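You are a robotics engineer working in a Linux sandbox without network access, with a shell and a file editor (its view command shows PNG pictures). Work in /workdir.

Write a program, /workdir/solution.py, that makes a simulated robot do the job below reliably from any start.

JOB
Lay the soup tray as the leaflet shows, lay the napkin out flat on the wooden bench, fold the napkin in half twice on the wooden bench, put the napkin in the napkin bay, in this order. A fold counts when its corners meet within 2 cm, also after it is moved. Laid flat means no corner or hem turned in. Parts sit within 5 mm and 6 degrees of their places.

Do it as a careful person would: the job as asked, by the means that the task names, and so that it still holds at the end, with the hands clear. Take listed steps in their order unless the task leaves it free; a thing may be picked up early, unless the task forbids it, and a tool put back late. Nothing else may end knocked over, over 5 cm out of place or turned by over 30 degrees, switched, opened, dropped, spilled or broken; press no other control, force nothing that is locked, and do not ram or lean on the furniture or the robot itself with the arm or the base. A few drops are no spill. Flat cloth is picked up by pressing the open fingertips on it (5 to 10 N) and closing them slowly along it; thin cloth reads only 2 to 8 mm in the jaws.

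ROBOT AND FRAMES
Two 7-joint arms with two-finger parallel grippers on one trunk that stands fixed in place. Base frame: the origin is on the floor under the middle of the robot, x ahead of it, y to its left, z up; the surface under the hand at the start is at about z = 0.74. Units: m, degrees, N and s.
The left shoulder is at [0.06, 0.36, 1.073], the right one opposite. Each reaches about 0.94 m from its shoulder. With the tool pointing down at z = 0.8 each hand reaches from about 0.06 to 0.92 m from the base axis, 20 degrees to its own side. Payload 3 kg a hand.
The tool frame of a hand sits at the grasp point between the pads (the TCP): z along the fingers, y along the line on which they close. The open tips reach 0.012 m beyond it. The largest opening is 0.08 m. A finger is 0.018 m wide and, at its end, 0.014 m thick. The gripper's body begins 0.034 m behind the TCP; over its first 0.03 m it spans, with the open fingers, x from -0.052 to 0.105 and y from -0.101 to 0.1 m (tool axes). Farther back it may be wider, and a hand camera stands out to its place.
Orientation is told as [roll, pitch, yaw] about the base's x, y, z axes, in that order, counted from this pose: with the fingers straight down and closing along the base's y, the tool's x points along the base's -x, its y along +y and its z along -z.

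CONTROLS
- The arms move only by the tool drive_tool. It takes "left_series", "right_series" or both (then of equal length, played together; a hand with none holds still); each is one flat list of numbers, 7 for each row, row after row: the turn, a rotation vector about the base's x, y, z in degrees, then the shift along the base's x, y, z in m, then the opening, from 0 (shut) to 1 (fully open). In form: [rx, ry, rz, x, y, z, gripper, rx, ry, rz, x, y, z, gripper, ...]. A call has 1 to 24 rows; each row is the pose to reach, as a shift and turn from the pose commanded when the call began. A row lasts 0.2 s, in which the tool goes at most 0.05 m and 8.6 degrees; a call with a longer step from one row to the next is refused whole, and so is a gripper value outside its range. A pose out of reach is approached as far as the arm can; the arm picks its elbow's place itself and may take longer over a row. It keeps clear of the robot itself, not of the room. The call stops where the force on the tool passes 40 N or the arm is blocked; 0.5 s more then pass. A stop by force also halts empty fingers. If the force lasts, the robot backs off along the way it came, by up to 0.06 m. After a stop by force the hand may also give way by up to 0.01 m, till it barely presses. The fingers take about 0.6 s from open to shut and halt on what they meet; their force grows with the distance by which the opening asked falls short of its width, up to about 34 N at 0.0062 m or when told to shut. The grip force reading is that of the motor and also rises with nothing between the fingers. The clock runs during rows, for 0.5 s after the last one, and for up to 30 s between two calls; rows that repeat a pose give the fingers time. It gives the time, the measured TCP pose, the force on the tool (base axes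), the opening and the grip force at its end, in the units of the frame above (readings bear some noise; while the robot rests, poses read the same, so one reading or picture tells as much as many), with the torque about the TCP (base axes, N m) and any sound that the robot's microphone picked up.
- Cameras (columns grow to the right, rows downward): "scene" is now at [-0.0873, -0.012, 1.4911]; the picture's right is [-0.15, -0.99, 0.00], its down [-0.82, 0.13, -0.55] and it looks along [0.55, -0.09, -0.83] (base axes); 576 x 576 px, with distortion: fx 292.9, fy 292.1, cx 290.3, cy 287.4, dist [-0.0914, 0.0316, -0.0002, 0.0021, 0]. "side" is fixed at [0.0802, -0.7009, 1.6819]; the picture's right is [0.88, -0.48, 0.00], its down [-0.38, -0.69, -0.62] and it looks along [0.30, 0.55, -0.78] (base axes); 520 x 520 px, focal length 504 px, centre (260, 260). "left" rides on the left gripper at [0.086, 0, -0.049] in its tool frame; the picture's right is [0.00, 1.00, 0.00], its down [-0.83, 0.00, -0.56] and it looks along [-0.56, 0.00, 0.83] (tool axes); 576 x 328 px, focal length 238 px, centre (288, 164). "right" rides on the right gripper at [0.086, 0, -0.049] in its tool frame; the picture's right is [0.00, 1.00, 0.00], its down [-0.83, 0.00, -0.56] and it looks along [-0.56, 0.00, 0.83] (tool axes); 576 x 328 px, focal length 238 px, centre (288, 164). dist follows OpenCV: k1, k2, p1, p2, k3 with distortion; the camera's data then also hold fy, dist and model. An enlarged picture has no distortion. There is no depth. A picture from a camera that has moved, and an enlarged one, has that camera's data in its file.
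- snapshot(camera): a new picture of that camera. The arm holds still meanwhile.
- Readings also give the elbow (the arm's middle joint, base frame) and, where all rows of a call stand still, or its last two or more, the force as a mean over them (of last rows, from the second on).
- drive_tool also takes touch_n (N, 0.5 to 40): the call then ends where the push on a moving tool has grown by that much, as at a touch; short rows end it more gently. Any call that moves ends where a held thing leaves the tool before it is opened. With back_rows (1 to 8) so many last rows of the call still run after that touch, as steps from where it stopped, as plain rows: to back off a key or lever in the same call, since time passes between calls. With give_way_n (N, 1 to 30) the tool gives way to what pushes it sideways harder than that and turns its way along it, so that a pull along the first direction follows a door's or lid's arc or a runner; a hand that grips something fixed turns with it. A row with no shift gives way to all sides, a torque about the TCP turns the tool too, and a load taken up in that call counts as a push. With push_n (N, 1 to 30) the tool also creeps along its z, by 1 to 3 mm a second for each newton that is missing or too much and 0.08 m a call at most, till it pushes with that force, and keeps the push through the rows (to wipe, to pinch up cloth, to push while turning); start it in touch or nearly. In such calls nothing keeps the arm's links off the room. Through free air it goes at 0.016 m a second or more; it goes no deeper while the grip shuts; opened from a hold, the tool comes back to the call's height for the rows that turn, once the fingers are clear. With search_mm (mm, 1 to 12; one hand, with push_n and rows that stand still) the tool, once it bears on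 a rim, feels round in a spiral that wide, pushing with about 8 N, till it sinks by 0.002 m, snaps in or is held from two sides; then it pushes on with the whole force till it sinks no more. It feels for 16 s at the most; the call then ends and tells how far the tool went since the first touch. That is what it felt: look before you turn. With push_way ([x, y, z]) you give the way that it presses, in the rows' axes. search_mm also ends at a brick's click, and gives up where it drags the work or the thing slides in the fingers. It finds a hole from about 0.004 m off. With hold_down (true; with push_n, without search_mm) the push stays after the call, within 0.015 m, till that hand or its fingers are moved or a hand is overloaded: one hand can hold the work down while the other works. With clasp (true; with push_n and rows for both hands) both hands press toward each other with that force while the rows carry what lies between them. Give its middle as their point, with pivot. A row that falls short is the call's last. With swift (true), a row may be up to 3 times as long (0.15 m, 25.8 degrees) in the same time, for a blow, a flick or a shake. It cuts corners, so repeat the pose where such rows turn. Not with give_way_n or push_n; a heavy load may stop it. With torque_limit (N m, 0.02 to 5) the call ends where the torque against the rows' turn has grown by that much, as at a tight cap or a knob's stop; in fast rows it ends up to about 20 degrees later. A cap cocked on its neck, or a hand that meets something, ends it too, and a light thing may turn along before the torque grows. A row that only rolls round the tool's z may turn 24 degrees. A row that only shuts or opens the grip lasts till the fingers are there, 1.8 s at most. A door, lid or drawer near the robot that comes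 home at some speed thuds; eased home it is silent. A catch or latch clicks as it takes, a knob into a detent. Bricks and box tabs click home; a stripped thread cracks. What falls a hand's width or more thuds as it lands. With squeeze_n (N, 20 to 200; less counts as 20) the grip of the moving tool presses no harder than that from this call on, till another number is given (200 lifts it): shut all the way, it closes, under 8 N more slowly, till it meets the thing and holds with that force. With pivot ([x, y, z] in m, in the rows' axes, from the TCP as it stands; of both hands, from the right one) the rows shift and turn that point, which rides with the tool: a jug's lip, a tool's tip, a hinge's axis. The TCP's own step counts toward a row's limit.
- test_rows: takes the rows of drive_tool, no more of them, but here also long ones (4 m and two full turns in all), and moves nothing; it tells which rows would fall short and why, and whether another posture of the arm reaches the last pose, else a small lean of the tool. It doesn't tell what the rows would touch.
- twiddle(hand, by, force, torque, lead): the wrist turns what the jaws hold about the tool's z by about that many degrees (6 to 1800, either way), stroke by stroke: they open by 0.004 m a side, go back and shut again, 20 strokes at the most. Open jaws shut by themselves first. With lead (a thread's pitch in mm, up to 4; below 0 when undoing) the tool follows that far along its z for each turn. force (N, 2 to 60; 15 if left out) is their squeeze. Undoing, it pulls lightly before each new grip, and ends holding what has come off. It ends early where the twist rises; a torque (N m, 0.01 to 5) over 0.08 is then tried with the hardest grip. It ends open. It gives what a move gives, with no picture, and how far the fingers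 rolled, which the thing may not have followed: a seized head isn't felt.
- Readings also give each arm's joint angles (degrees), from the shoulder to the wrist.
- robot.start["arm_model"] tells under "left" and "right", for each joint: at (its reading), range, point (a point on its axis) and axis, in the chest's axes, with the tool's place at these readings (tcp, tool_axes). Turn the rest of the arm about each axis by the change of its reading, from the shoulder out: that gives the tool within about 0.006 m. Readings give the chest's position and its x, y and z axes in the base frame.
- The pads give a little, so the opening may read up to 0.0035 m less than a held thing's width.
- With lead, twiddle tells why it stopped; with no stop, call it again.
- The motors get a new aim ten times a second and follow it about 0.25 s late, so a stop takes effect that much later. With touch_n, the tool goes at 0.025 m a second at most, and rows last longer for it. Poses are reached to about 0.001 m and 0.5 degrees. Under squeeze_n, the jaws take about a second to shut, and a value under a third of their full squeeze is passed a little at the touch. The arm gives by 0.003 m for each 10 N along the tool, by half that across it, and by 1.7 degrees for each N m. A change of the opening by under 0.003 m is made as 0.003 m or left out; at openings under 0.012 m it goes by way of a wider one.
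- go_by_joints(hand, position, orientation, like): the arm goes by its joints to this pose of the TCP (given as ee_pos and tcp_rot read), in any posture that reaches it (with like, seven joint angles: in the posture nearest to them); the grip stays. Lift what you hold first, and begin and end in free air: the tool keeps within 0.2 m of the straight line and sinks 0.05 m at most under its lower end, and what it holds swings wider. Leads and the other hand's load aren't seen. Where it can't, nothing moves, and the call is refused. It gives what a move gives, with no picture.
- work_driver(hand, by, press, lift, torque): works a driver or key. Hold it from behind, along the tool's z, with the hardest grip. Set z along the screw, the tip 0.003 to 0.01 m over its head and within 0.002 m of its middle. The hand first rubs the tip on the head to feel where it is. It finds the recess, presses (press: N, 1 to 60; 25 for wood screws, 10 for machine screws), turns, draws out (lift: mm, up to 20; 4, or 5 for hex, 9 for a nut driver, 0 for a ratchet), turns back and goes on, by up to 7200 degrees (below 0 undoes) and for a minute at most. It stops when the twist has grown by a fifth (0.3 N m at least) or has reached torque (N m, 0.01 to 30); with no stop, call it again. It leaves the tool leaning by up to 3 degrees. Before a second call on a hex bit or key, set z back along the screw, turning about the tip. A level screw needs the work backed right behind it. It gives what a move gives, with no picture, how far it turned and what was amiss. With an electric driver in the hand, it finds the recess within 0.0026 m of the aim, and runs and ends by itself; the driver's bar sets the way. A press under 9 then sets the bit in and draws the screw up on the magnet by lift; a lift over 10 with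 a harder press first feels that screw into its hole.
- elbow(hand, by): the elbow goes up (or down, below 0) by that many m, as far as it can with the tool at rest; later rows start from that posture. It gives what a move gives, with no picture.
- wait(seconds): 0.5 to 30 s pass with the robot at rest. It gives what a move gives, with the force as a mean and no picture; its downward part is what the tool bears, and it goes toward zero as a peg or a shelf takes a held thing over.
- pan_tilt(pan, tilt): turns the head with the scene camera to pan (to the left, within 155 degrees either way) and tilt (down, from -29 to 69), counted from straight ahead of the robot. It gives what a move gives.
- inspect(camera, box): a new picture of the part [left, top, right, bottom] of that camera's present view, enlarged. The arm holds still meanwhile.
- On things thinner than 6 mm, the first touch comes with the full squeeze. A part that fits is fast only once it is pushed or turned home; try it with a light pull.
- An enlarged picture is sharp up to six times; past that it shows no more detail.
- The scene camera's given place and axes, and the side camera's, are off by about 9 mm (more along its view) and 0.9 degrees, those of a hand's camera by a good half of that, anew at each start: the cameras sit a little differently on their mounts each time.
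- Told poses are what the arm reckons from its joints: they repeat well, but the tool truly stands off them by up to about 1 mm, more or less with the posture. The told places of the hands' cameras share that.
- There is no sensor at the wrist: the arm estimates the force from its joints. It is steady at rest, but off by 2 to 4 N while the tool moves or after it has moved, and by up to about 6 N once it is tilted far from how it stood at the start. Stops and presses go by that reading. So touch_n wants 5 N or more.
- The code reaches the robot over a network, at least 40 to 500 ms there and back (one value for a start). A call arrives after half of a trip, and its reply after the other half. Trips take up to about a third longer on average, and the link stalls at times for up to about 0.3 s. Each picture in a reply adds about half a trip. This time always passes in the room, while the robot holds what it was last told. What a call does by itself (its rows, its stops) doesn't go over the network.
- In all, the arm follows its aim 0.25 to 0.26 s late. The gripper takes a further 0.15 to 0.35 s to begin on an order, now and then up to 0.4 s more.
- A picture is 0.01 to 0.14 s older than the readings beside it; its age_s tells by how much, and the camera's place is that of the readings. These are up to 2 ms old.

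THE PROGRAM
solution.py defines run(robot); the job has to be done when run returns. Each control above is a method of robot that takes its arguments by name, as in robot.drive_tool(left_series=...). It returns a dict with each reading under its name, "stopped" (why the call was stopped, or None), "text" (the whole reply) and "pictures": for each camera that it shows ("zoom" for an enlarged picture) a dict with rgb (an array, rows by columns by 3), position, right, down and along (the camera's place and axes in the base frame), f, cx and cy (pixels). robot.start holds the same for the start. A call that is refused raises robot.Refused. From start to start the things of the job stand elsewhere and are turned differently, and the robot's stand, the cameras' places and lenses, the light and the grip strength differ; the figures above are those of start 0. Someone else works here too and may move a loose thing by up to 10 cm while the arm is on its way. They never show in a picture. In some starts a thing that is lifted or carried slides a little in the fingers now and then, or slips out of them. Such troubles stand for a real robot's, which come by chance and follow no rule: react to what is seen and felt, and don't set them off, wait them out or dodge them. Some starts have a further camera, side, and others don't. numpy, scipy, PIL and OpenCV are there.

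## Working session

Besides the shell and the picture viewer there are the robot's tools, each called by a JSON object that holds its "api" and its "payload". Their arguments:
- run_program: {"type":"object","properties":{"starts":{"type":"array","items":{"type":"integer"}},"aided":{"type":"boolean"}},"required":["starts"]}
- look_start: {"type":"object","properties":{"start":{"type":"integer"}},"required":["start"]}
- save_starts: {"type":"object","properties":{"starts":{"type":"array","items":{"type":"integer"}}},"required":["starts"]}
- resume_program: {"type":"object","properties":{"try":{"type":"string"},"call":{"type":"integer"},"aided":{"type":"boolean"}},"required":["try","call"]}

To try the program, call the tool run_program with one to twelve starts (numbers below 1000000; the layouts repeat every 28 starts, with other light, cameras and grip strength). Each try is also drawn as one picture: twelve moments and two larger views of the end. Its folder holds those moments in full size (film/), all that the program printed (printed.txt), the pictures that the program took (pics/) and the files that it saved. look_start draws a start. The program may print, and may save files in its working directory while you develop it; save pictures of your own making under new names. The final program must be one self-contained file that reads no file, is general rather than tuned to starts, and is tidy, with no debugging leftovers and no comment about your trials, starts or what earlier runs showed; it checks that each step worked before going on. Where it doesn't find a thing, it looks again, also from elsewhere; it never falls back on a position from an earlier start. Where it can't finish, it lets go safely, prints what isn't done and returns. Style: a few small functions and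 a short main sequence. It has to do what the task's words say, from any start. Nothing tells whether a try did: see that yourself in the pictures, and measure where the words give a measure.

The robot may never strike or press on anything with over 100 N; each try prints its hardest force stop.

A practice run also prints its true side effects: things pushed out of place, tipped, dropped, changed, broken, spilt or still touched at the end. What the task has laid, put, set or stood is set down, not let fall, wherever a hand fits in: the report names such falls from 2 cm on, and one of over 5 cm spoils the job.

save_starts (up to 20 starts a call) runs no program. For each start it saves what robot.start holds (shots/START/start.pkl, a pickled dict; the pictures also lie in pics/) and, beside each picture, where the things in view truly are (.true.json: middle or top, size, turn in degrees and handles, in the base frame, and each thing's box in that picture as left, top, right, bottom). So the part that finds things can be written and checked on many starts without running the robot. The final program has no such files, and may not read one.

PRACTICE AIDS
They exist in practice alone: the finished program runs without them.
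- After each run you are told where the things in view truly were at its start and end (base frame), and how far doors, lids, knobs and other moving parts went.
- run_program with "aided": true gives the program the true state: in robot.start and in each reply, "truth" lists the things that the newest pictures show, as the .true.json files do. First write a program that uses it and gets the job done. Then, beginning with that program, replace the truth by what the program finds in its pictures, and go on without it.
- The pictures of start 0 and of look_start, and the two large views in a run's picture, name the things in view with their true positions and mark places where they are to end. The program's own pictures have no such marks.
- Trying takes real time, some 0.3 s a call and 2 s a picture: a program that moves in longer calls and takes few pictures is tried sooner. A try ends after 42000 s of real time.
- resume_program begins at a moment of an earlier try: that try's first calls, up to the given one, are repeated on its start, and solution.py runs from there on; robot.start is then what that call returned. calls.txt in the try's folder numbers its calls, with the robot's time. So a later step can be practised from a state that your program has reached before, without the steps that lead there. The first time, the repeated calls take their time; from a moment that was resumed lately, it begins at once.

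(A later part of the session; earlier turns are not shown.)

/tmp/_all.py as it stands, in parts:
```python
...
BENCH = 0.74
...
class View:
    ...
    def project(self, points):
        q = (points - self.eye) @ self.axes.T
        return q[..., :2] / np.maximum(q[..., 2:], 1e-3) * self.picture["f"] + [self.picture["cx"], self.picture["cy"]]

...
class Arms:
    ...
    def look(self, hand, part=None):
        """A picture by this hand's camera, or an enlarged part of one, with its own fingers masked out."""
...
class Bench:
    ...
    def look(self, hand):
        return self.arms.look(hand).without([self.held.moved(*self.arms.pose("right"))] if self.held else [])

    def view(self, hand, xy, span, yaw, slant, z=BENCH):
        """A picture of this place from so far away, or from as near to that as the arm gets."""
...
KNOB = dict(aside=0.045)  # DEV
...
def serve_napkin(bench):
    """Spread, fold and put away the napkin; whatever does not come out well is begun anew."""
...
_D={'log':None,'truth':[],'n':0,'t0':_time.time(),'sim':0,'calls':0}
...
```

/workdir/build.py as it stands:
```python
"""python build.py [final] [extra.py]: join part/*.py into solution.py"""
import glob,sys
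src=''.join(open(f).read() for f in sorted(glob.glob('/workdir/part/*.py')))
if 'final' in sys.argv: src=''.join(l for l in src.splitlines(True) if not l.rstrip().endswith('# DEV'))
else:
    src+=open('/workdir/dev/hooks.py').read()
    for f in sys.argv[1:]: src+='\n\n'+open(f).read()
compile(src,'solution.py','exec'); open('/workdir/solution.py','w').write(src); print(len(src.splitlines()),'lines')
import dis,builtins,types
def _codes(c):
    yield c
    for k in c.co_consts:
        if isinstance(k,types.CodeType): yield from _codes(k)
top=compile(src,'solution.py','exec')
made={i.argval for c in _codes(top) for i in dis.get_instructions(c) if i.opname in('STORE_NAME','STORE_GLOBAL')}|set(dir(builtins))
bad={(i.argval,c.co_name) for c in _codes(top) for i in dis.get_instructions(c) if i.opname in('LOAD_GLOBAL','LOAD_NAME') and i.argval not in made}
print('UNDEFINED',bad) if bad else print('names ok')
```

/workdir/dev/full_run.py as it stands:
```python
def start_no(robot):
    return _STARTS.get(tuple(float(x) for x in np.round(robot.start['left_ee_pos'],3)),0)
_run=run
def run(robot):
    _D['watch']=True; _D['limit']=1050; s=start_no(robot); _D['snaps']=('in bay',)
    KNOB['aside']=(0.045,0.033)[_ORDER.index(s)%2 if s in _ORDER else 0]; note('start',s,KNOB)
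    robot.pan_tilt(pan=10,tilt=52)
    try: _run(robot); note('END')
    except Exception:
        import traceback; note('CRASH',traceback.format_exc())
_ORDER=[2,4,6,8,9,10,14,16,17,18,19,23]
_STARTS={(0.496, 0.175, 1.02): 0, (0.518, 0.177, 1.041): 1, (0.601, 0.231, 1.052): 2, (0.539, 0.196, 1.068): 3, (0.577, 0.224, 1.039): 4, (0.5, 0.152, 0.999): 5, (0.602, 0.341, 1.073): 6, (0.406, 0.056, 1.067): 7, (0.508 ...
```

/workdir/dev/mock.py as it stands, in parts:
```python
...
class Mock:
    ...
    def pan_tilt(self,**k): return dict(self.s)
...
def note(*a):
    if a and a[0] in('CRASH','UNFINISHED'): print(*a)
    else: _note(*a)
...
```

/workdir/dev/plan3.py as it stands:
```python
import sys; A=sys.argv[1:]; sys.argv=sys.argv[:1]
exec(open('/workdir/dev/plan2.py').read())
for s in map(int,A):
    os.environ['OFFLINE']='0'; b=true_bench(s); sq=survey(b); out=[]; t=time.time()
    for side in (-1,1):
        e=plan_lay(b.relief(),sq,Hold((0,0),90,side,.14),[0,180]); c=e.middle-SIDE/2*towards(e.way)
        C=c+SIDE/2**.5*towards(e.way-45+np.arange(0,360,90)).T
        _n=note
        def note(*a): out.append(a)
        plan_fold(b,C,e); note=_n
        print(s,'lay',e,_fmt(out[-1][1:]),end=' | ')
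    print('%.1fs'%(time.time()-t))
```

```bash
cd /workdir && grep -c stroke_out part/82_spreading.py && python dev/t35.py 081 073 079 | sed 's/  */ /g' | grep -v "open 0.9[345]" | sed 's/ top.*dev/ dev/; s/zmax.*| //' | cut -c1-110; timeout 300 python dev/plan3.py 0 2 5 11 12 19 21 23 | cut -c1-400 | sed 's/last ([^|]*)//g; s/lay ([^)]*)//g'
```

```text
2
081 2:71 open 0.96 dev 11 sh 0.991 side 290 gap 7 hem 0.99 worst 0.87 tips 4 flat 121 notch 6.1
081 8:60 open 0.96 dev 18 sh 0.981 side 284 gap 7 hem 0.86 worst 0.00 tips 4 flat 181 notch 3.5
081 16:74 open 0.96 dev 46 sh 0.984 side 294 gap 27 hem 0.96 worst 0.75 tips 3 flat 249 notch 2.9
081 19:59 open 0.96 dev 53 sh 0.975 side 291 gap 30 hem 0.90 worst 0.41 tips 3 flat 280 notch 5.0
081 19:63 open 0.96 dev 24 sh 0.978 side 280 gap 14 hem 0.92 worst 0.00 tips 3 flat 181 notch 4.6
073 0:16 open 0.97 dev 8 sh 1.000 side 294 gap 6 hem 0.95 worst 0.25 tips 4 flat 136 notch 5.9
073 3:16 open 0.97 dev 9 sh 0.977 side 289 gap 8 hem 0.86 worst 0.00 tips 4 flat 226 notch 11.3
073 3:25 open 0.97 dev 3 sh 0.981 side 290 gap 8 hem 0.95 worst 0.51 tips 4 flat 98 notch 3.7
073 7:22 open 0.97 dev 3 sh 0.993 side 294 gap 5 hem 0.94 worst 0.48 tips 4 flat 95 notch 3.0
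073 15:21 open 0.97 dev 7 sh 0.983 side 288 gap 5 hem 1.00 worst 0.99 tips 4 flat 98 notch 4.9
079 1:6 open 0.97 dev 11 sh 0.988 side 292 gap 7 hem 0.92 worst 0.50 tips 4 flat 91 notch 2.5
081 8:63 open 0.97 dev 7 sh 0.991 side 280 gap 5 hem 0.93 worst 0.00 tips 4 flat 181 notch 5.0
081 9:75 open 0.97 dev 7 sh 0.996 side 289 gap 5 hem 0.95 worst 0.48 tips 4 flat 94 notch 2.7
081 16:71 open 0.97 dev 49 sh 0.985 side 293 gap 27 hem 0.95 worst 0.11 tips 3 flat 250 notch 2.8
081 19:66 open 0.97 dev 23 sh 0.992 side 290 gap 19 hem 0.95 worst 0.91 tips 3 flat 173 notch 3.5
073 0:19 open 0.98 dev 5 sh 0.999 side 294 gap 5 hem 0.94 worst 0.32 tips 4 flat 122 notch 3.7
073 3:34 open 0.98 dev 2 sh 0.986 side 286 gap 7 hem 0.86 worst 0.00 tips 4 flat 181 notch 3.4
073 13:19 open 0.98 dev 4 sh 0.994 side 293 gap 8 hem 1.00 worst 1.00 tips 4 flat 74 notch 3.4
081 14:76 open 0.98 dev 6 sh 0.993 side 288 gap 8 hem 1.00 worst 1.00 tips 4 flat 88 notch 3.4
081 16:75 open 0.98 dev 47 sh 1.002 side 296 gap 30 hem 0.97 worst 0.77 tips 3 flat 278 notch 2.7
081 16:79 open 0.98 dev 46 sh 1.002 side 299 gap 31 hem 0.97 worst 0.41 tips 3 flat 286 notch 3.0
081 23:61 open 0.98 dev 5 sh 0.996 side 291 gap 10 hem 1.00 worst 1.00 tips 4 flat 91 notch 3.1
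073 1:18 open 0.99 dev 4 sh 1.007 side 297 gap 5 hem 1.00 worst 1.00 tips 4 flat 51 notch 2.6
073 12:20 open 0.99 dev 19 sh 1.012 side 295 gap 14 hem 1.00 worst 1.00 tips 4 flat 130 notch 3.0
073 13:31 open 0.99 dev 12 sh 1.009 side 297 gap 9 hem 1.00 worst 1.00 tips 4 flat 84 notch 3.1
073 15:18 open 0.99 dev 4 sh 1.005 side 296 gap 6 hem 1.00 worst 1.00 tips 4 flat 61 notch 2.7
081 2:85 open 0.99 dev 15 sh 1.010 side 296 gap 12 hem 0.99 worst 0.71 tips 4 flat 109 notch 2.6
081 8:66 open 0.99 dev 4 sh 1.013 side 295 gap 6 hem 1.00 worst 0.98 tips 4 flat 57 notch 2.9
073 20:22 open 1.00 dev 2 sh 1.022 side 297 gap 5 hem 1.00 worst 1.00 tips 4 flat 70 notch 3.5
081 2:88 open 1.00 dev 3 sh 1.015 side 296 gap 4 hem 1.00 worst 1.00 tips 4 flat 50 notch 2.5
081 19:69 open 1.00 dev 5 sh 1.016 side 299 gap 4 hem 1.00 worst 1.00 tips 4 flat 67 notch 3.4
0  (([0.5309 0.3094] 50 1 0.139) 0 ([0.5 0.36] 90 1 0.139) 2.647  | 0  (([0.5891 0.2606] 50 -1 0.139) 0 ([0.5 0.36] 90 1 0.139) 2.647  | 6.8s
2  (([0.5271 0.379] 60 1 0.139) 0.1247 ([0.5 0.36] 90 1 0.139) 2.947  | 2  (([0.5929 0.341] 60 -1 0.139) 0.1247 ([0.5 0.36] 90 1 0.139) 2.947  | 6.4s
5  (([0.4271 0.379] 60 1 0.139) 0 ([0.46 0.39] 90 1 0.139) 9.595  | 5  (([0.5429 0.341] 60 -1 0.139) 0 ([0.46 0.39] 90 1 0.139) 9.595  | 6.7s
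11  (([0.5707 0.447] 70 -1 0.139) 1.357 ([0.56 0.46] 70 1 0.139) 11.44  | 11  (([0.5707 0.447] 70 -1 0.139) 1.357 ([0.56 0.46] 70 1 0.139) 11.44  | 7.2s
12  (([0.5309 0.3594] 50 1 0.139) 0 ([0.48 0.36] 90 1 0.139) 5.254  | 12  (([0.5606 0.3641] 40 1 0.139) 0.1007 ([0.48 0.36] 90 1 0.139) 5.254  | 7.0s
19  (([0.6429 0.254] 120 -1 0.139) 1.509 ([0.54 0.32] 90 1 0.139) 2.118  | 19  (([0.5493 0.222] 110 1 0.139) 0.1124 ([0.54 0.32] 90 1 0.139) 2.118  | 7.0s
21  (([0.6429 0.341] 60 -1 0.139) 0.7467 ([0.5 0.36] 90 1 0.139) 3.14  | 21  (([0.5957 0.347] 70 -1 0.139) 0.4969 ([0.5 0.36] 90 1 0.139) 3.14  | 6.5s
23  (([0.5271 0.329] 60 1 0.139) 0 ([0.52 0.37] 90 1 0.139) 2.193  | 23  (([0.5929 0.291] 60 -1 0.139) 0 ([0.52 0.37] 90 1 0.139) 2.193  | 6.6s
```

```bash
cd /workdir && python - <<'EOF'
s=open('dev/full_run.py').read()
starts=s[s.index('_STARTS='):]
open('dev/full_run.py','w').write('''def start_no(robot):
    return _STARTS.get(tuple(float(x) for x in np.round(robot.start['left_ee_pos'],3)),0)
_run,_stand,_look,_put=run,stand_clear,look_at_napkin,put_in_bay
def look_at_napkin(bench,xy,span=0.42):
    sheet=_look(bench,xy,span)
    if span<0.35 and sheet.share<0.35:
        p=sheet.view.project(np.c_[sheet.outline,np.full(len(sheet.outline),BENCH+.005)]); a,b=p.min(0)-12,p.max(0)+12
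        with contextlib.suppress(Exception): bench.arms.look('left',[int(max(a[0],0)),int(max(a[1],0)),int(min(b[0],576)),int(min(b[1],328))]); note('  zoom',_D['n'])
    return sheet
def put_in_bay(*a):
    _D['c']+=1; KNOB['aside']=(0.045,0.03,0.06)[_D['c']%3]; note('aside',KNOB['aside'])
    return _put(*a)
def stand_clear(bench):
    note('JOB END t=%d'%_D['sim'])
    try:
        while _D['sim']<_D['limit']-330 and bench.pieces and not bench.held and bench.left:
            serve_napkin(bench); note('DONE t=%d'%_D['sim'])
    except Unfinished as trouble: note('UNFINISHED',trouble)
    _stand(bench)
def run(robot):
    _D['watch']=True; _D['limit']=1900; s=start_no(robot); _D['snaps']=('in bay',); _D['c']=s
    note('start',s)
    robot.pan_tilt(pan=10,tilt=52)
    try: _run(robot); note('END')
    except Exception:
        import traceback; note('CRASH',traceback.format_exc())
'''+starts)
EOF
NOREQ=1 timeout 400 python dev/mock.py 060_start3 dev/cloth_run.py 2>&1 | tail -5 | cut -c1-200; python build.py dev/full_run.py; cp -r part part_083
```

```text
UNFINISHED the napkin could not be laid flat
ok 664 calls 34 s; views left 1
2094 lines
names ok
```

{"api": "run_program", "payload": {"starts": [0,1,3,5,7,11,12,13,15,20,21,22], "aided": true}}

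```text
start 0: the program ran to its end; ended at 1686 s after 902 calls; force stops 1, the hardest at 49 N; side effects: none; picture: runs/083_start0/film.png
truly, at the start (base frame, m): soup tray middle [0.437, -0.112, 0.751], turned 179.0 degrees; straw bowl stand middle [0.308, -0.379, 0.762], turned -90.0 degrees; clay soup bowl middle [0.313, -0.507, 0.781], turned -90.0 degrees; soup bowl lid middle [0.423, -0.463, 0.771], turned -90.0 degrees; sauce dish middle [0.555, -0.424, 0.767], turned -90.0 degrees; sauce dish middle [0.556, -0.514, 0.767], turned -90.0 degrees; sauce dish middle [0.459, -0.584, 0.762], turned 88.0 degrees; cork coaster middle [0.414, -0.359, 0.757], turned -90.0 degrees; red clay tumbler middle [0.498, -0.358, 0.786], turned -90.0 degrees; salt shaker middle [0.662, -0.369, 0.769], turned -43.0 degrees; napkin middle [0.795, 0.342, 0.754], its own corners [[0.754, 0.314, 0.741], [0.715, 0.382, 0.741], [0.784, 0.447, 0.75], [0.878, 0.253, 0.741]], 35% lying open; wooden bench top [0.63, -0.1, 0.74], turned -90.0 degrees; napkin bay top [0.499, -0.066, 0.746], turned 179.0 degrees; tray leaflet middle [0.782, -0.052, 0.873], turned -92.0 degrees; table ware board middle [0.42, -0.445, 0.745], turned -90.0 degrees
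truly, at the end (base frame, m): soup tray middle [0.466, -0.014, 0.751], turned 162.0 degrees; straw bowl stand middle [0.395, 0.095, 0.758], turned -129.0 degrees; clay soup bowl middle [0.391, 0.095, 0.782], turned -39.0 degrees; soup bowl lid middle [0.392, 0.095, 0.827], turned -12.0 degrees; sauce dish middle [0.551, -0.144, 0.763], turned -114.0 degrees; sauce dish middle [0.479, -0.123, 0.763], turned -90.0 degrees; sauce dish middle [0.407, -0.099, 0.763], turned 117.0 degrees; cork coaster middle [0.357, -0.01, 0.753], turned -27.0 degrees; red clay tumbler middle [0.358, -0.009, 0.792], turned -42.0 degrees; salt shaker middle [0.321, -0.083, 0.775], turned 5.0 degrees; napkin middle [0.543, 0.021, 0.753], its own corners [[0.626, 0.071, 0.748], [0.602, 0.071, 0.762], [0.629, 0.07, 0.76], [0.623, 0.075, 0.748]], 25% lying open; wooden bench top [0.63, -0.1, 0.74], turned -90.0 degrees; napkin bay top [0.54, 0.013, 0.746], turned 162.0 degrees; table ware board middle [0.42, -0.445, 0.745], turned -90.0 degrees; yellow t-shirt middle [0.769, -0.635, 0.775], its own corners (two of the hem, then the upper outer ends) [[0.689, -0.63, 0.742], [0.764, -0.612, 0.741], [0.786, -0.733, 0.741], [0.709, -0.562, 0.743]], the middle of its top edge [0.861, -0.687, 0.742], 17% lying open

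start 1: the program ran to its end; ended at 1926 s after 1173 calls; force stops 14, the hardest at 58 N; side effects: none; picture: runs/083_start1/film.png
truly, at the start (base frame, m): soup tray middle [0.436, -0.153, 0.751], turned -178.0 degrees; straw bowl stand middle [0.281, -0.448, 0.762], turned -131.0 degrees; clay soup bowl middle [0.294, -0.688, 0.777], turned -140.0 degrees; soup bowl lid middle [0.443, -0.563, 0.771], turned -90.0 degrees; sauce dish middle [0.644, -0.555, 0.757], turned 13.0 degrees; sauce dish middle [0.577, -0.662, 0.767], turned 66.0 degrees; sauce dish middle [0.498, -0.635, 0.767], turned -90.0 degrees; cork coaster middle [0.43, -0.409, 0.754], turned 9.0 degrees; red clay tumbler middle [0.518, -0.459, 0.786], turned -90.0 degrees; salt shaker middle [0.656, -0.468, 0.769], turned -126.0 degrees; napkin middle [0.785, 0.268, 0.756], its own corners [[0.752, 0.24, 0.741], [0.739, 0.266, 0.772], [0.724, 0.328, 0.741], [0.876, 0.213, 0.741]], 28% lying open; wooden bench top [0.63, -0.2, 0.74], turned -90.0 degrees; napkin bay top [0.497, -0.105, 0.746], turned -178.0 degrees; tray leaflet middle [0.78, -0.171, 0.873], turned -90.0 degrees; table ware board middle [0.44, -0.545, 0.745], turned -90.0 degrees
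truly, at the end (base frame, m): soup tray middle [0.436, -0.153, 0.751], turned -178.0 degrees; straw bowl stand middle [0.332, -0.073, 0.758], turned -104.0 degrees; clay soup bowl middle [0.331, -0.075, 0.782], turned -5.0 degrees; soup bowl lid middle [0.333, -0.074, 0.827], turned -17.0 degrees; sauce dish middle [0.557, -0.252, 0.763], turned 48.0 degrees; sauce dish middle [0.408, -0.254, 0.763], turned 102.0 degrees; sauce dish middle [0.483, -0.252, 0.763], turned -60.0 degrees; cork coaster middle [0.331, -0.184, 0.753], turned -63.0 degrees; red clay tumbler middle [0.331, -0.184, 0.792], turned -72.0 degrees; salt shaker middle [0.322, -0.265, 0.775], turned -36.0 degrees; napkin middle [0.433, -0.119, 0.762], its own corners [[0.358, -0.139, 0.747], [0.46, -0.118, 0.749], [0.469, -0.104, 0.747], [0.403, -0.103, 0.76]], 21% lying open; wooden bench top [0.63, -0.2, 0.74], turned -90.0 degrees; napkin bay top [0.497, -0.105, 0.746], turned -178.0 degrees; table ware board middle [0.44, -0.545, 0.745], turned -90.0 degrees

start 3: the program ran to its end; ended at 1907 s after 1003 calls; force stops 0; side effects: none; picture: runs/083_start3/film.png
truly, at the start (base frame, m): soup tray middle [0.492, -0.069, 0.751], turned -87.0 degrees; straw bowl stand middle [0.356, -0.434, 0.762], turned 20.0 degrees; clay soup bowl middle [0.339, -0.6, 0.781], turned -91.0 degrees; soup bowl lid middle [0.493, -0.513, 0.771], turned -90.0 degrees; sauce dish middle [0.715, -0.531, 0.757], turned -73.0 degrees; sauce dish middle [0.625, -0.565, 0.767], turned -90.0 degrees; sauce dish middle [0.548, -0.585, 0.767], turned -90.0 degrees; cork coaster middle [0.484, -0.409, 0.757], turned -90.0 degrees; red clay tumbler middle [0.7, -0.407, 0.776], turned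 179.0 degrees; salt shaker middle [0.556, -0.427, 0.779], turned 12.0 degrees; napkin middle [0.81, 0.344, 0.754], its own corners [[0.778, 0.307, 0.741], [0.721, 0.362, 0.741], [0.821, 0.453, 0.741], [0.91, 0.265, 0.741]], 38% lying open; wooden bench top [0.68, -0.15, 0.74], turned -90.0 degrees; napkin bay top [0.442, -0.009, 0.746], turned -87.0 degrees; table ware board middle [0.49, -0.495, 0.745], turned -90.0 degrees; tray leaflet middle [0.817, -0.114, 0.873], turned -82.0 degrees
truly, at the end (base frame, m): soup tray middle [0.492, -0.069, 0.751], turned -87.0 degrees; straw bowl stand middle [0.418, -0.172, 0.758], turned 58.0 degrees; clay soup bowl middle [0.419, -0.173, 0.782], turned -32.0 degrees; soup bowl lid middle [0.419, -0.173, 0.827], turned -42.0 degrees; sauce dish middle [0.586, 0.056, 0.763], turned -37.0 degrees; sauce dish middle [0.59, -0.019, 0.763], turned -32.0 degrees; sauce dish middle [0.595, -0.094, 0.763], turned -34.0 degrees; cork coaster middle [0.526, -0.172, 0.753], turned -144.0 degrees; red clay tumbler middle [0.527, -0.173, 0.792], turned 180.0 degrees; salt shaker middle [0.609, -0.181, 0.775], turned 42.0 degrees; napkin middle [0.572, 0.319, 0.743], its own corners [[0.394, 0.212, 0.742], [0.666, 0.16, 0.749], [0.748, 0.42, 0.741], [0.483, 0.49, 0.746]], 90% lying open; wooden bench top [0.68, -0.15, 0.74], turned -90.0 degrees; napkin bay top [0.442, -0.01, 0.746], turned -87.0 degrees; table ware board middle [0.49, -0.495, 0.745], turned -90.0 degrees

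start 5: the program ran to its end; ended at 1695 s after 726 calls; force stops 0; side effects: napkin on the floor; picture: runs/083_start5/film.png
truly, at the start (base frame, m): soup tray middle [0.422, -0.096, 0.751], turned -95.0 degrees; straw bowl stand middle [0.294, -0.4, 0.762], turned 126.0 degrees; clay soup bowl middle [0.288, -0.564, 0.781], turned -72.0 degrees; soup bowl lid middle [0.443, -0.463, 0.771], turned -90.0 degrees; sauce dish middle [0.658, -0.497, 0.757], turned -161.0 degrees; sauce dish middle [0.572, -0.581, 0.762], turned 173.0 degrees; sauce dish middle [0.392, -0.589, 0.763], turned 172.0 degrees; cork coaster middle [0.459, -0.348, 0.757], turned 71.0 degrees; red clay tumbler middle [0.584, -0.498, 0.786], turned -1.0 degrees; salt shaker middle [0.671, -0.373, 0.769], turned 136.0 degrees; napkin middle [0.798, 0.344, 0.754], its own corners [[0.763, 0.317, 0.741], [0.714, 0.378, 0.742], [0.771, 0.426, 0.744], [0.888, 0.259, 0.741]], 34% lying open; wooden bench top [0.63, -0.1, 0.74], turned -90.0 degrees; napkin bay top [0.381, -0.03, 0.746], turned -95.0 degrees; tray leaflet middle [0.706, -0.007, 0.873], turned -91.0 degrees; table ware board middle [0.44, -0.445, 0.745], turned -90.0 degrees
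truly, at the end (base frame, m): soup tray middle [0.422, -0.096, 0.751], turned -95.0 degrees; straw bowl stand middle [0.332, -0.188, 0.758], turned -160.0 degrees; clay soup bowl middle [0.333, -0.186, 0.782], turned -27.0 degrees; soup bowl lid middle [0.333, -0.187, 0.827], turned -72.0 degrees; sauce dish middle [0.533, 0.012, 0.763], turned -106.0 degrees; sauce dish middle [0.526, -0.061, 0.763], turned -32.0 degrees; sauce dish middle [0.52, -0.133, 0.763], turned -170.0 degrees; cork coaster middle [0.441, -0.203, 0.753], turned 89.0 degrees; red clay tumbler middle [0.441, -0.203, 0.792], turned 11.0 degrees; salt shaker middle [0.522, -0.223, 0.775], turned 154.0 degrees; napkin middle [0.219, 0.382, 0.01], its own corners [[0.192, 0.462, 0.034], [0.323, 0.394, 0.011], [0.129, 0.223, 0.001], [0.146, 0.422, 0.008]], 37% lying open; wooden bench top [0.63, -0.1, 0.74], turned -90.0 degrees; napkin bay top [0.382, -0.03, 0.746], turned -95.0 degrees; table ware board middle [0.44, -0.445, 0.745], turned -90.0 degrees; yellow t-shirt middle [0.769, -0.635, 0.775], its own corners (two of the hem, then the upper outer ends) [[0.689, -0.63, 0.742], [0.764, -0.612, 0.741], [0.786, -0.733, 0.741], [0.709, -0.562, 0.743]], the middle of its top edge [0.861, -0.687, 0.742], 17% lying open
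Stopped, because the napkin was not found. Not done: lay the napkin flat, fold it twice and put it in its bay; check the tray once more

start 7: the program ran to its end; ended at 1764 s after 1024 calls; force stops 90, the hardest at 71 N; side effects: none; picture: runs/083_start7/film.png
truly, at the start (base frame, m): soup tray middle [0.43, -0.229, 0.751], turned 174.0 degrees; straw bowl stand middle [0.281, -0.474, 0.762], turned -120.0 degrees; clay soup bowl middle [0.307, -0.649, 0.781], turned 22.0 degrees; soup bowl lid middle [0.443, -0.563, 0.771], turned -90.0 degrees; sauce dish middle [0.636, -0.483, 0.757], turned 121.0 degrees; sauce dish middle [0.575, -0.615, 0.767], turned -90.0 degrees; sauce dish middle [0.498, -0.635, 0.767], turned -90.0 degrees; cork coaster middle [0.407, -0.458, 0.757], turned 45.0 degrees; red clay tumbler middle [0.518, -0.459, 0.786], turned -90.0 degrees; salt shaker middle [0.671, -0.554, 0.769], turned 79.0 degrees; napkin middle [0.759, 0.253, 0.754], its own corners [[0.721, 0.243, 0.741], [0.693, 0.318, 0.745], [0.721, 0.322, 0.746], [0.822, 0.145, 0.741]], 29% lying open; wooden bench top [0.63, -0.2, 0.74], turned -90.0 degrees; napkin bay top [0.497, -0.188, 0.746], turned 174.0 degrees; table ware board middle [0.44, -0.545, 0.745], turned -90.0 degrees; tray leaflet middle [0.753, -0.102, 0.873], turned -92.0 degrees
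truly, at the end (base frame, m): soup tray middle [0.43, -0.229, 0.751], turned 174.0 degrees; straw bowl stand middle [0.339, -0.138, 0.758], turned -126.0 degrees; clay soup bowl middle [0.338, -0.139, 0.782], turned 121.0 degrees; soup bowl lid middle [0.338, -0.138, 0.827], turned -24.0 degrees; sauce dish middle [0.539, -0.34, 0.763], turned -149.0 degrees; sauce dish middle [0.465, -0.334, 0.763], turned -111.0 degrees; sauce dish middle [0.39, -0.324, 0.763], turned -72.0 degrees; cork coaster middle [0.324, -0.246, 0.753], turned 92.0 degrees; red clay tumbler middle [0.323, -0.245, 0.792], turned -84.0 degrees; salt shaker middle [0.303, -0.326, 0.775], turned 60.0 degrees; napkin middle [0.497, -0.178, 0.751], its own corners [[0.57, -0.107, 0.752], [0.552, -0.12, 0.748], [0.569, -0.113, 0.754], [0.57, -0.114, 0.753]], 24% lying open; wooden bench top [0.63, -0.2, 0.74], turned -90.0 degrees; napkin bay top [0.497, -0.188, 0.746], turned 174.0 degrees; table ware board middle [0.44, -0.545, 0.745], turned -90.0 degrees

start 11: the program ran to its end; ended at 1915 s after 975 calls; force stops 0; side effects: none; picture: runs/083_start11/film.png
truly, at the start (base frame, m): soup tray middle [0.439, 0.071, 0.751], turned -75.0 degrees; straw bowl stand middle [0.305, -0.295, 0.762], turned -86.0 degrees; clay soup bowl middle [0.296, -0.448, 0.781], turned -156.0 degrees; soup bowl lid middle [0.425, -0.371, 0.771], turned -86.0 degrees; sauce dish middle [0.566, -0.275, 0.767], turned 21.0 degrees; sauce dish middle [0.56, -0.415, 0.767], turned -86.0 degrees; sauce dish middle [0.553, -0.487, 0.757], turned 91.0 degrees; cork coaster middle [0.409, -0.268, 0.757], turned -86.0 degrees; red clay tumbler middle [0.489, -0.255, 0.786], turned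 1.0 degrees; salt shaker middle [0.648, -0.347, 0.769], turned -42.0 degrees; napkin middle [0.774, 0.465, 0.754], its own corners [[0.736, 0.44, 0.741], [0.692, 0.497, 0.753], [0.79, 0.607, 0.741], [0.866, 0.376, 0.741]], 37% lying open; wooden bench top [0.63, 0.0, 0.74], turned -90.0 degrees; napkin bay top [0.377, 0.119, 0.746], turned -75.0 degrees; tray leaflet middle [0.778, 0.003, 0.873], turned -88.0 degrees; table ware board middle [0.421, -0.354, 0.745], turned -86.0 degrees
truly, at the end (base frame, m): soup tray middle [0.439, 0.071, 0.751], turned -75.0 degrees; straw bowl stand middle [0.385, -0.047, 0.758], turned -60.0 degrees; clay soup bowl middle [0.386, -0.045, 0.782], turned -92.0 degrees; soup bowl lid middle [0.386, -0.046, 0.827], turned -38.0 degrees; sauce dish middle [0.503, 0.213, 0.763], turned 102.0 degrees; sauce dish middle [0.524, 0.139, 0.763], turned -42.0 degrees; sauce dish middle [0.543, 0.066, 0.763], turned 145.0 degrees; cork coaster middle [0.492, -0.024, 0.753], turned -56.0 degrees; red clay tumbler middle [0.492, -0.023, 0.792], turned 1.0 degrees; salt shaker middle [0.574, -0.015, 0.775], turned -12.0 degrees; napkin middle [0.437, 0.523, 0.754], its own corners [[0.34, 0.41, 0.741], [0.472, 0.494, 0.758], [0.527, 0.55, 0.747], [0.448, 0.404, 0.741]], 30% lying open; wooden bench top [0.63, 0.0, 0.74], turned -90.0 degrees; napkin bay top [0.377, 0.119, 0.746], turned -75.0 degrees; table ware board middle [0.421, -0.354, 0.745], turned -86.0 degrees; yellow t-shirt middle [0.769, -0.535, 0.775], its own corners (two of the hem, then the upper outer ends) [[0.688, -0.53, 0.742], [0.764, -0.512, 0.741], [0.785, -0.633, 0.741], [0.708, -0.462, 0.743]], the middle of its top edge [0.861, -0.587, 0.742], 17% lying open
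Stopped, because out of practice time. Not done: lay the napkin flat, fold it twice and put it in its bay; check the tray once more

start 12: the program ran to its end; ended at 1196 s after 718 calls; force stops 35, the hardest at 74 N; side effects: none; picture: runs/083_start12/film.png
truly, at the start (base frame, m): soup tray middle [0.433, -0.073, 0.751], turned 5.0 degrees; straw bowl stand middle [0.305, -0.374, 0.762], turned 52.0 degrees; clay soup bowl middle [0.305, -0.55, 0.781], turned 17.0 degrees; soup bowl lid middle [0.443, -0.463, 0.771], turned -90.0 degrees; sauce dish middle [0.602, -0.441, 0.767], turned 36.0 degrees; sauce dish middle [0.547, -0.539, 0.767], turned 5.0 degrees; sauce dish middle [0.464, -0.589, 0.757], turned 120.0 degrees; cork coaster middle [0.425, -0.344, 0.757], turned 43.0 degrees; red clay tumbler middle [0.518, -0.359, 0.786], turned -90.0 degrees; salt shaker middle [0.646, -0.365, 0.756], turned 85.0 degrees; napkin middle [0.852, 0.368, 0.756], its own corners [[0.838, 0.331, 0.741], [0.773, 0.366, 0.748], [0.772, 0.421, 0.743], [0.939, 0.353, 0.741]], 27% lying open; wooden bench top [0.63, -0.1, 0.74], turned -90.0 degrees; napkin bay top [0.375, -0.125, 0.746], turned 5.0 degrees; tray leaflet middle [0.768, -0.049, 0.873], turned -81.0 degrees; table ware board middle [0.44, -0.445, 0.745], turned -90.0 degrees
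truly, at the end (base frame, m): soup tray middle [0.432, -0.079, 0.751], turned 4.0 degrees; straw bowl stand middle [0.538, -0.153, 0.758], turned -144.0 degrees; clay soup bowl middle [0.54, -0.151, 0.782], turned 52.0 degrees; soup bowl lid middle [0.54, -0.153, 0.827], turned -49.0 degrees; sauce dish middle [0.307, 0.013, 0.763], turned 131.0 degrees; sauce dish middle [0.382, 0.018, 0.763], turned 35.0 degrees; sauce dish middle [0.456, 0.022, 0.763], turned 149.0 degrees; cork coaster middle [0.535, -0.044, 0.753], turned 42.0 degrees; red clay tumbler middle [0.536, -0.043, 0.792], turned -60.0 degrees; salt shaker middle [0.543, 0.038, 0.775], turned -46.0 degrees; napkin middle [0.363, -0.13, 0.757], its own corners [[0.326, -0.217, 0.752], [0.334, -0.222, 0.748], [0.333, -0.223, 0.747], [0.331, -0.213, 0.76]], 22% lying open; wooden bench top [0.63, -0.1, 0.74], turned -90.0 degrees; napkin bay top [0.373, -0.13, 0.746], turned 4.0 degrees

start 13: the program ran to its end; ended at 1909 s after 949 calls; force stops 1, the hardest at 51 N; side effects: none; picture: runs/083_start13/film.png
truly, at the start (base frame, m): soup tray middle [0.462, -0.02, 0.751], turned 87.0 degrees; straw bowl stand middle [0.328, -0.379, 0.762], turned -90.0 degrees; clay soup bowl middle [0.284, -0.579, 0.778], turned 178.0 degrees; soup bowl lid middle [0.443, -0.463, 0.771], turned -90.0 degrees; sauce dish middle [0.681, -0.464, 0.757], turned 21.0 degrees; sauce dish middle [0.541, -0.559, 0.767], turned 68.0 degrees; sauce dish middle [0.413, -0.584, 0.762], turned -105.0 degrees; cork coaster middle [0.434, -0.359, 0.757], turned -90.0 degrees; red clay tumbler middle [0.518, -0.359, 0.786], turned -90.0 degrees; salt shaker middle [0.65, -0.393, 0.757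], turned 80.0 degrees; napkin middle [0.815, 0.351, 0.755], its own corners [[0.795, 0.305, 0.741], [0.729, 0.351, 0.741], [0.773, 0.383, 0.772], [0.936, 0.32, 0.742]], 33% lying open; wooden bench top [0.63, -0.1, 0.74], turned -90.0 degrees; napkin bay top [0.505, -0.085, 0.746], turned 87.0 degrees; tray leaflet middle [0.773, -0.177, 0.873], turned -94.0 degrees; table ware board middle [0.44, -0.445, 0.745], turned -90.0 degrees
truly, at the end (base frame, m): soup tray middle [0.46, -0.026, 0.751], turned 86.0 degrees; straw bowl stand middle [0.55, 0.066, 0.758], turned 17.0 degrees; clay soup bowl middle [0.538, 0.063, 0.8], turned -51.0 degrees; soup bowl lid middle [0.659, 0.101, 0.772], turned -44.0 degrees; sauce dish middle [0.356, -0.064, 0.763], turned 51.0 degrees; sauce dish middle [0.362, 0.011, 0.763], turned 140.0 degrees; sauce dish middle [0.353, -0.137, 0.763], turned -76.0 degrees; cork coaster middle [0.438, 0.081, 0.753], turned -40.0 degrees; red clay tumbler middle [0.439, 0.08, 0.792], turned -18.0 degrees; salt shaker middle [0.358, 0.1, 0.775], turned 177.0 degrees; napkin middle [0.448, 0.346, 0.743], its own corners [[0.332, 0.527, 0.742], [0.607, 0.452, 0.741], [0.566, 0.172, 0.749], [0.311, 0.251, 0.744]], 90% lying open; wooden bench top [0.63, -0.1, 0.74], turned -90.0 degrees; napkin bay top [0.502, -0.092, 0.746], turned 86.0 degrees; table ware board middle [0.44, -0.445, 0.745], turned -90.0 degrees; yellow t-shirt middle [0.769, -0.635, 0.775], its own corners (two of the hem, then the upper outer ends) [[0.689, -0.63, 0.742], [0.764, -0.612, 0.741], [0.786, -0.733, 0.741], [0.709, -0.562, 0.743]], the middle of its top edge [0.861, -0.687, 0.742], 17% lying open
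Stopped, because out of practice time. Not done: lay the napkin flat, fold it twice and put it in its bay; check the tray once more

start 15: the program ran to its end; ended at 1646 s after 843 calls; force stops 0; side effects: none; picture: runs/083_start15/film.png
truly, at the start (base frame, m): soup tray middle [0.434, -0.018, 0.751], turned 180.0 degrees; straw bowl stand middle [0.313, -0.355, 0.762], turned 7.0 degrees; clay soup bowl middle [0.335, -0.506, 0.781], turned -90.0 degrees; soup bowl lid middle [0.446, -0.463, 0.771], turned -90.0 degrees; sauce dish middle [0.584, -0.436, 0.767], turned 104.0 degrees; sauce dish middle [0.578, -0.515, 0.767], turned -90.0 degrees; sauce dish middle [0.473, -0.583, 0.762], turned -125.0 degrees; cork coaster middle [0.454, -0.337, 0.757], turned 110.0 degrees; red clay tumbler middle [0.675, -0.489, 0.776], turned 44.0 degrees; salt shaker middle [0.582, -0.275, 0.756], turned 3.0 degrees; napkin middle [0.821, 0.38, 0.758], its own corners [[0.789, 0.348, 0.74], [0.735, 0.403, 0.741], [0.85, 0.467, 0.741], [0.892, 0.295, 0.741]], 27% lying open; wooden bench top [0.63, -0.1, 0.74], turned -90.0 degrees; napkin bay top [0.496, 0.028, 0.746], turned 180.0 degrees; tray leaflet middle [0.777, -0.057, 0.873], turned -81.0 degrees; table ware board middle [0.444, -0.445, 0.745], turned -90.0 degrees
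truly, at the end (base frame, m): soup tray middle [0.433, -0.018, 0.751], turned 180.0 degrees; straw bowl stand middle [0.335, 0.064, 0.758], turned 2.0 degrees; clay soup bowl middle [0.332, 0.066, 0.782], turned -32.0 degrees; soup bowl lid middle [0.333, 0.064, 0.827], turned -18.0 degrees; sauce dish middle [0.552, -0.119, 0.763], turned 141.0 degrees; sauce dish middle [0.477, -0.117, 0.763], turned -79.0 degrees; sauce dish middle [0.403, -0.117, 0.763], turned -172.0 degrees; cork coaster middle [0.327, -0.046, 0.753], turned -154.0 degrees; red clay tumbler middle [0.327, -0.046, 0.792], turned 80.0 degrees; salt shaker middle [0.314, -0.126, 0.775], turned -71.0 degrees; napkin middle [0.495, 0.034, 0.751], its own corners [[0.561, 0.11, 0.748], [0.566, 0.104, 0.749], [0.562, 0.101, 0.751], [0.558, 0.107, 0.747]], 25% lying open; wooden bench top [0.63, -0.1, 0.74], turned -90.0 degrees; napkin bay top [0.496, 0.028, 0.746], turned 180.0 degrees; table ware board middle [0.444, -0.445, 0.745], turned -90.0 degrees; yellow t-shirt middle [0.769, -0.635, 0.775], its own corners (two of the hem, then the upper outer ends) [[0.689, -0.63, 0.742], [0.764, -0.612, 0.741], [0.786, -0.733, 0.741], [0.709, -0.562, 0.743]], the middle of its top edge [0.861, -0.687, 0.742], 17% lying open

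start 20: the program ran to its end; ended at 1919 s after 916 calls; force stops 2, the hardest at 855 N; side effects: none; picture: runs/083_start20/film.png
truly, at the start (base frame, m): soup tray middle [0.401, -0.097, 0.751], turned -90.0 degrees; straw bowl stand middle [0.328, -0.379, 0.762], turned -90.0 degrees; clay soup bowl middle [0.295, -0.545, 0.781], turned 60.0 degrees; soup bowl lid middle [0.443, -0.463, 0.771], turned -90.0 degrees; sauce dish middle [0.621, -0.424, 0.762], turned 4.0 degrees; sauce dish middle [0.575, -0.515, 0.767], turned -90.0 degrees; sauce dish middle [0.561, -0.589, 0.757], turned -17.0 degrees; cork coaster middle [0.434, -0.359, 0.757], turned -90.0 degrees; red clay tumbler middle [0.517, -0.347, 0.786], turned -98.0 degrees; salt shaker middle [0.633, -0.359, 0.769], turned 24.0 degrees; napkin middle [0.793, 0.403, 0.756], its own corners [[0.775, 0.363, 0.74], [0.707, 0.397, 0.743], [0.737, 0.426, 0.757], [0.906, 0.36, 0.741]], 31% lying open; wooden bench top [0.63, -0.1, 0.74], turned -90.0 degrees; napkin bay top [0.354, -0.035, 0.746], turned -90.0 degrees; tray leaflet middle [0.767, -0.072, 0.873], turned -85.0 degrees; table ware board middle [0.44, -0.445, 0.745], turned -90.0 degrees
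truly, at the end (base frame, m): soup tray middle [0.401, -0.097, 0.751], turned -90.0 degrees; straw bowl stand middle [0.328, -0.379, 0.762], turned -90.0 degrees; clay soup bowl middle [0.295, -0.545, 0.781], turned 60.0 degrees; soup bowl lid middle [0.443, -0.463, 0.771], turned -90.0 degrees; sauce dish middle [0.621, -0.424, 0.762], turned 4.0 degrees; sauce dish middle [0.575, -0.515, 0.767], turned -90.0 degrees; sauce dish middle [0.561, -0.589, 0.757], turned -17.0 degrees; cork coaster middle [0.33, 0.225, 0.747], turned -168.0 degrees; red clay tumbler middle [0.517, -0.347, 0.786], turned -98.0 degrees; salt shaker middle [0.633, -0.359, 0.769], turned 24.0 degrees; napkin middle [0.355, -0.049, 0.75], its own corners [[0.287, -0.125, 0.749], [0.289, -0.121, 0.747], [0.288, -0.117, 0.763], [0.295, -0.116, 0.759]], 25% lying open; wooden bench top [0.63, -0.1, 0.74], turned -90.0 degrees; napkin bay top [0.354, -0.035, 0.746], turned -90.0 degrees; table ware board middle [0.44, -0.445, 0.745], turned -90.0 degrees; yellow t-shirt middle [0.769, -0.635, 0.775], its own corners (two of the hem, then the upper outer ends) [[0.688, -0.63, 0.742], [0.764, -0.612, 0.741], [0.785, -0.733, 0.741], [0.708, -0.562, 0.743]], the middle of its top edge [0.861, -0.687, 0.742], 17% lying open
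Stopped, because not found: coaster. Not done: lay the tray; lay the napkin flat, fold it twice and put it in its bay; check the tray once more

start 21: the program ran to its end; ended at 1941 s after 1010 calls; force stops 0; side effects: none; picture: runs/083_start21/film.png
truly, at the start (base frame, m): soup tray middle [0.446, -0.054, 0.751], turned 100.0 degrees; straw bowl stand middle [0.318, -0.383, 0.762], turned -88.0 degrees; clay soup bowl middle [0.327, -0.511, 0.781], turned -88.0 degrees; soup bowl lid middle [0.436, -0.462, 0.771], turned -88.0 degrees; sauce dish middle [0.654, -0.365, 0.757], turned -71.0 degrees; sauce dish middle [0.57, -0.509, 0.767], turned -88.0 degrees; sauce dish middle [0.458, -0.588, 0.757], turned 119.0 degrees; cork coaster middle [0.423, -0.359, 0.757], turned -88.0 degrees; red clay tumbler middle [0.507, -0.356, 0.786], turned -88.0 degrees; salt shaker middle [0.572, -0.349, 0.779], turned -88.0 degrees; napkin middle [0.81, 0.37, 0.757], its own corners [[0.773, 0.35, 0.741], [0.748, 0.422, 0.741], [0.787, 0.449, 0.743], [0.862, 0.271, 0.741]], 29% lying open; wooden bench top [0.63, -0.1, 0.74], turned -90.0 degrees; napkin bay top [0.503, -0.107, 0.746], turned 100.0 degrees; tray leaflet middle [0.783, -0.066, 0.873], turned -100.0 degrees; table ware board middle [0.433, -0.444, 0.745], turned -88.0 degrees
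truly, at the end (base frame, m): soup tray middle [0.446, -0.054, 0.751], turned 100.0 degrees; straw bowl stand middle [0.509, 0.059, 0.758], turned -10.0 degrees; clay soup bowl middle [0.509, 0.057, 0.793], turned -52.0 degrees; soup bowl lid middle [0.534, 0.069, 0.829], turned -34.0 degrees; sauce dish middle [0.369, -0.188, 0.763], turned -34.0 degrees; sauce dish middle [0.356, -0.115, 0.763], turned -33.0 degrees; sauce dish middle [0.343, -0.042, 0.763], turned -163.0 degrees; cork coaster middle [0.401, 0.044, 0.753], turned 51.0 degrees; red clay tumbler middle [0.402, 0.044, 0.792], turned -69.0 degrees; salt shaker middle [0.318, 0.044, 0.775], turned 2.0 degrees; napkin middle [0.571, 0.368, 0.743], its own corners [[0.649, 0.181, 0.743], [0.745, 0.448, 0.741], [0.477, 0.553, 0.748], [0.428, 0.292, 0.741]], 92% lying open; wooden bench top [0.63, -0.1, 0.74], turned -90.0 degrees; napkin bay top [0.503, -0.107, 0.746], turned 100.0 degrees; table ware board middle [0.433, -0.444, 0.745], turned -88.0 degrees; yellow t-shirt middle [0.769, -0.635, 0.775], its own corners (two of the hem, then the upper outer ends) [[0.688, -0.63, 0.742], [0.764, -0.612, 0.741], [0.785, -0.733, 0.741], [0.708, -0.562, 0.743]], the middle of its top edge [0.861, -0.687, 0.742], 17% lying open
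Stopped, because out of practice time. Not done: lay the napkin flat, fold it twice and put it in its bay; check the tray once more

start 22: the program ran to its end; ended at 1926 s after 953 calls; force stops 4, the hardest at 59 N; side effects: none; picture: runs/083_start22/film.png
truly, at the start (base frame, m): soup tray middle [0.479, -0.099, 0.751], turned 107.0 degrees; straw bowl stand middle [0.378, -0.379, 0.762], turned -90.0 degrees; clay soup bowl middle [0.382, -0.507, 0.781], turned -90.0 degrees; soup bowl lid middle [0.493, -0.463, 0.771], turned -90.0 degrees; sauce dish middle [0.625, -0.425, 0.767], turned -90.0 degrees; sauce dish middle [0.615, -0.555, 0.767], turned 92.0 degrees; sauce dish middle [0.548, -0.535, 0.767], turned -90.0 degrees; cork coaster middle [0.484, -0.359, 0.757], turned -90.0 degrees; red clay tumbler middle [0.721, -0.405, 0.776], turned 157.0 degrees; salt shaker middle [0.679, -0.492, 0.769], turned 6.0 degrees; napkin middle [0.812, 0.377, 0.757], its own corners [[0.798, 0.33, 0.74], [0.737, 0.368, 0.742], [0.76, 0.524, 0.741], [0.913, 0.341, 0.741]], 33% lying open; wooden bench top [0.68, -0.1, 0.74], turned -90.0 degrees; napkin bay top [0.541, -0.145, 0.746], turned 107.0 degrees; tray leaflet middle [0.807, -0.134, 0.873], turned -96.0 degrees; table ware board middle [0.49, -0.445, 0.745], turned -90.0 degrees
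truly, at the end (base frame, m): soup tray middle [0.468, -0.113, 0.751], turned 111.0 degrees; straw bowl stand middle [0.511, 0.011, 0.758], turned -118.0 degrees; clay soup bowl middle [0.51, 0.007, 0.794], turned -26.0 degrees; soup bowl lid middle [0.533, 0.024, 0.829], turned -37.0 degrees; sauce dish middle [0.418, -0.26, 0.763], turned -56.0 degrees; sauce dish middle [0.365, -0.12, 0.763], turned 156.0 degrees; sauce dish middle [0.392, -0.189, 0.763], turned -32.0 degrees; cork coaster middle [0.407, -0.024, 0.753], turned -50.0 degrees; red clay tumbler middle [0.408, -0.025, 0.792], turned -164.0 degrees; salt shaker middle [0.325, -0.04, 0.775], turned 75.0 degrees; napkin middle [0.559, 0.318, 0.75], its own corners [[0.493, 0.385, 0.741], [0.632, 0.301, 0.753], [0.667, 0.191, 0.777], [0.587, 0.267, 0.77]], 29% lying open; wooden bench top [0.68, -0.1, 0.74], turned -90.0 degrees; napkin bay top [0.534, -0.154, 0.746], turned 111.0 degrees; table ware board middle [0.49, -0.445, 0.745], turned -90.0 degrees
```

```bash
cd /workdir; for s in 0 1 3 5 7 11 12 13 15 20 21 22; do echo "== $s: $(grep -E '^(STEP|STAGE|TROUBLE|JOB|DONE|UNFIN|CRASH|stroke)' runs/083_start$s/log.txt | sed -E 's/STAGE ([0-9]) t=([0-9]+) NAP open ([0-9.]+) top ([0-9.]+) d (\[[^]]*\]).*/S\1@\2/; s/STEP (....).* t=/\1@/; s/stroke.*/stroke/; s/TROUBLE the /!/' | cut -c1-34 | uniq -c | awk '{n=$1; $1=""; printf "%s%s;", $0, (n>1?" x"n:"")}' | cut -c1-900)"; done
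```

```text
== 0:  find@54; lay @409; S0@875; S1@919; S2@960; S3@1015; !napkin did not come to lie well i; S0@1518; S1@1563; S2@1604; S3@1658; lay @1662; chec@1679; JOB END t=1679;
== 1:  find@57; lay @507; S0@969; S1@1019; S2@1064; S3@1125; lay @1129; chec@1132; JOB END t=1132; !fingers missed the napkin x2; !napkin could not be carried x2; !left arm cannot get to [ 0.44 -0. x2; !napkin could not be carried; !left arm cannot get to [ 0.43 -0. x21; UNFINISHED out of practice time;
== 3:  find@54; lay @356; !napkin could not be carried; S0@550; S1@597; S2@637; S3@693; !napkin did not come to lie well i; S0@945; S1@991; S2@1034; S3@1089; lay @1093; chec@1096; JOB END t=1096; S0@1355; S1@1406; S2@1447; S3@1501; DONE t=1506; !fingers missed the napkin; UNFINISHED out of practice time;
== 5:  find@68; lay @443; !hands cannot get to the napkin; stroke x2; !napkin could not be drawn out; JOB END t=1687;
== 7:  find@66; lay @391; stroke; S0@678; S1@736; S2@787; S3@856; lay @863; chec@866; JOB END t=866; !left arm cannot get to [ 0.51 -0.; !left arm cannot get to [ 0.47 -0. x5; !left arm cannot get to [ 0.51 -0.; !left arm cannot get to [ 0.47 -0. x3; !left arm cannot get to [ 0.51 -0. x2; !left arm cannot get to [ 0.47 -0. x6; !left arm cannot get to [ 0.51 -0. x19; !left arm cannot get to [ 0.47 -0. x6; !left arm cannot get to [ 0.51 -0. x3; !left arm cannot get to [ 0.47 -0. x4; UNFINISHED the napkin could not be;
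== 11:  find@59; lay @374; !napkin could not be drawn out; JOB END t=1909;
== 12:  find@55; lay @470; stroke; S0@815; S1@863; S2@906; S3@973; lay @978; chec@982; JOB END t=982; !left arm cannot get to [ 0.37 -0. x2; !left arm cannot get to [ 0.33 -0. x2; !left arm cannot get to [ 0.37 -0.; !left arm cannot get to [ 0.33 -0. x2; !left arm cannot get to [ 0.37 -0.; !left arm cannot get to [ 0.33 -0. x5; UNFINISHED the right arm cannot ge;
== 13:  find@120; lay @618; !napkin could not be set down; !fingers missed the napkin x2; !napkin could not be drawn out; JOB END t=1904;
== 15:  find@79; lay @423; stroke; S0@633; S1@683; S2@728; S3@788; !napkin did not come to lie well i; !fingers missed the napkin; S0@1477; S1@1530; S2@1575; S3@1632; lay @1636; chec@1640; JOB END t=1640;
== 20:  find@81; JOB END t=235; !fingers missed the napkin x2; S0@441; S1@492; S2@537; S3@603; DONE t=609; !fingers missed the napkin x2; S0@834; S1@885; S2@931; S3@998; S3@1018; DONE t=1022; !fingers missed the napkin; S0@1340; S1@1393; S2@1436; !second fold is not even; S0@1750; S1@1802; S2@1847; S3@1913; DONE t=1917;
== 21:  find@55; lay @378; S0@1206; S1@1265; S2@1305; S3@1366; !napkin did not come to lie well i; !fingers missed the napkin; !napkin could not be set down; JOB END t=1936;
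== 22:  find@58; lay @382; stroke; S0@751; S1@804; S2@849; S3@912; lay @917; chec@921; JOB END t=921; !fingers missed the napkin; !napkin could not be carried x4; !napkin could not be set down; !fingers missed the napkin; UNFINISHED out of practice time;
```

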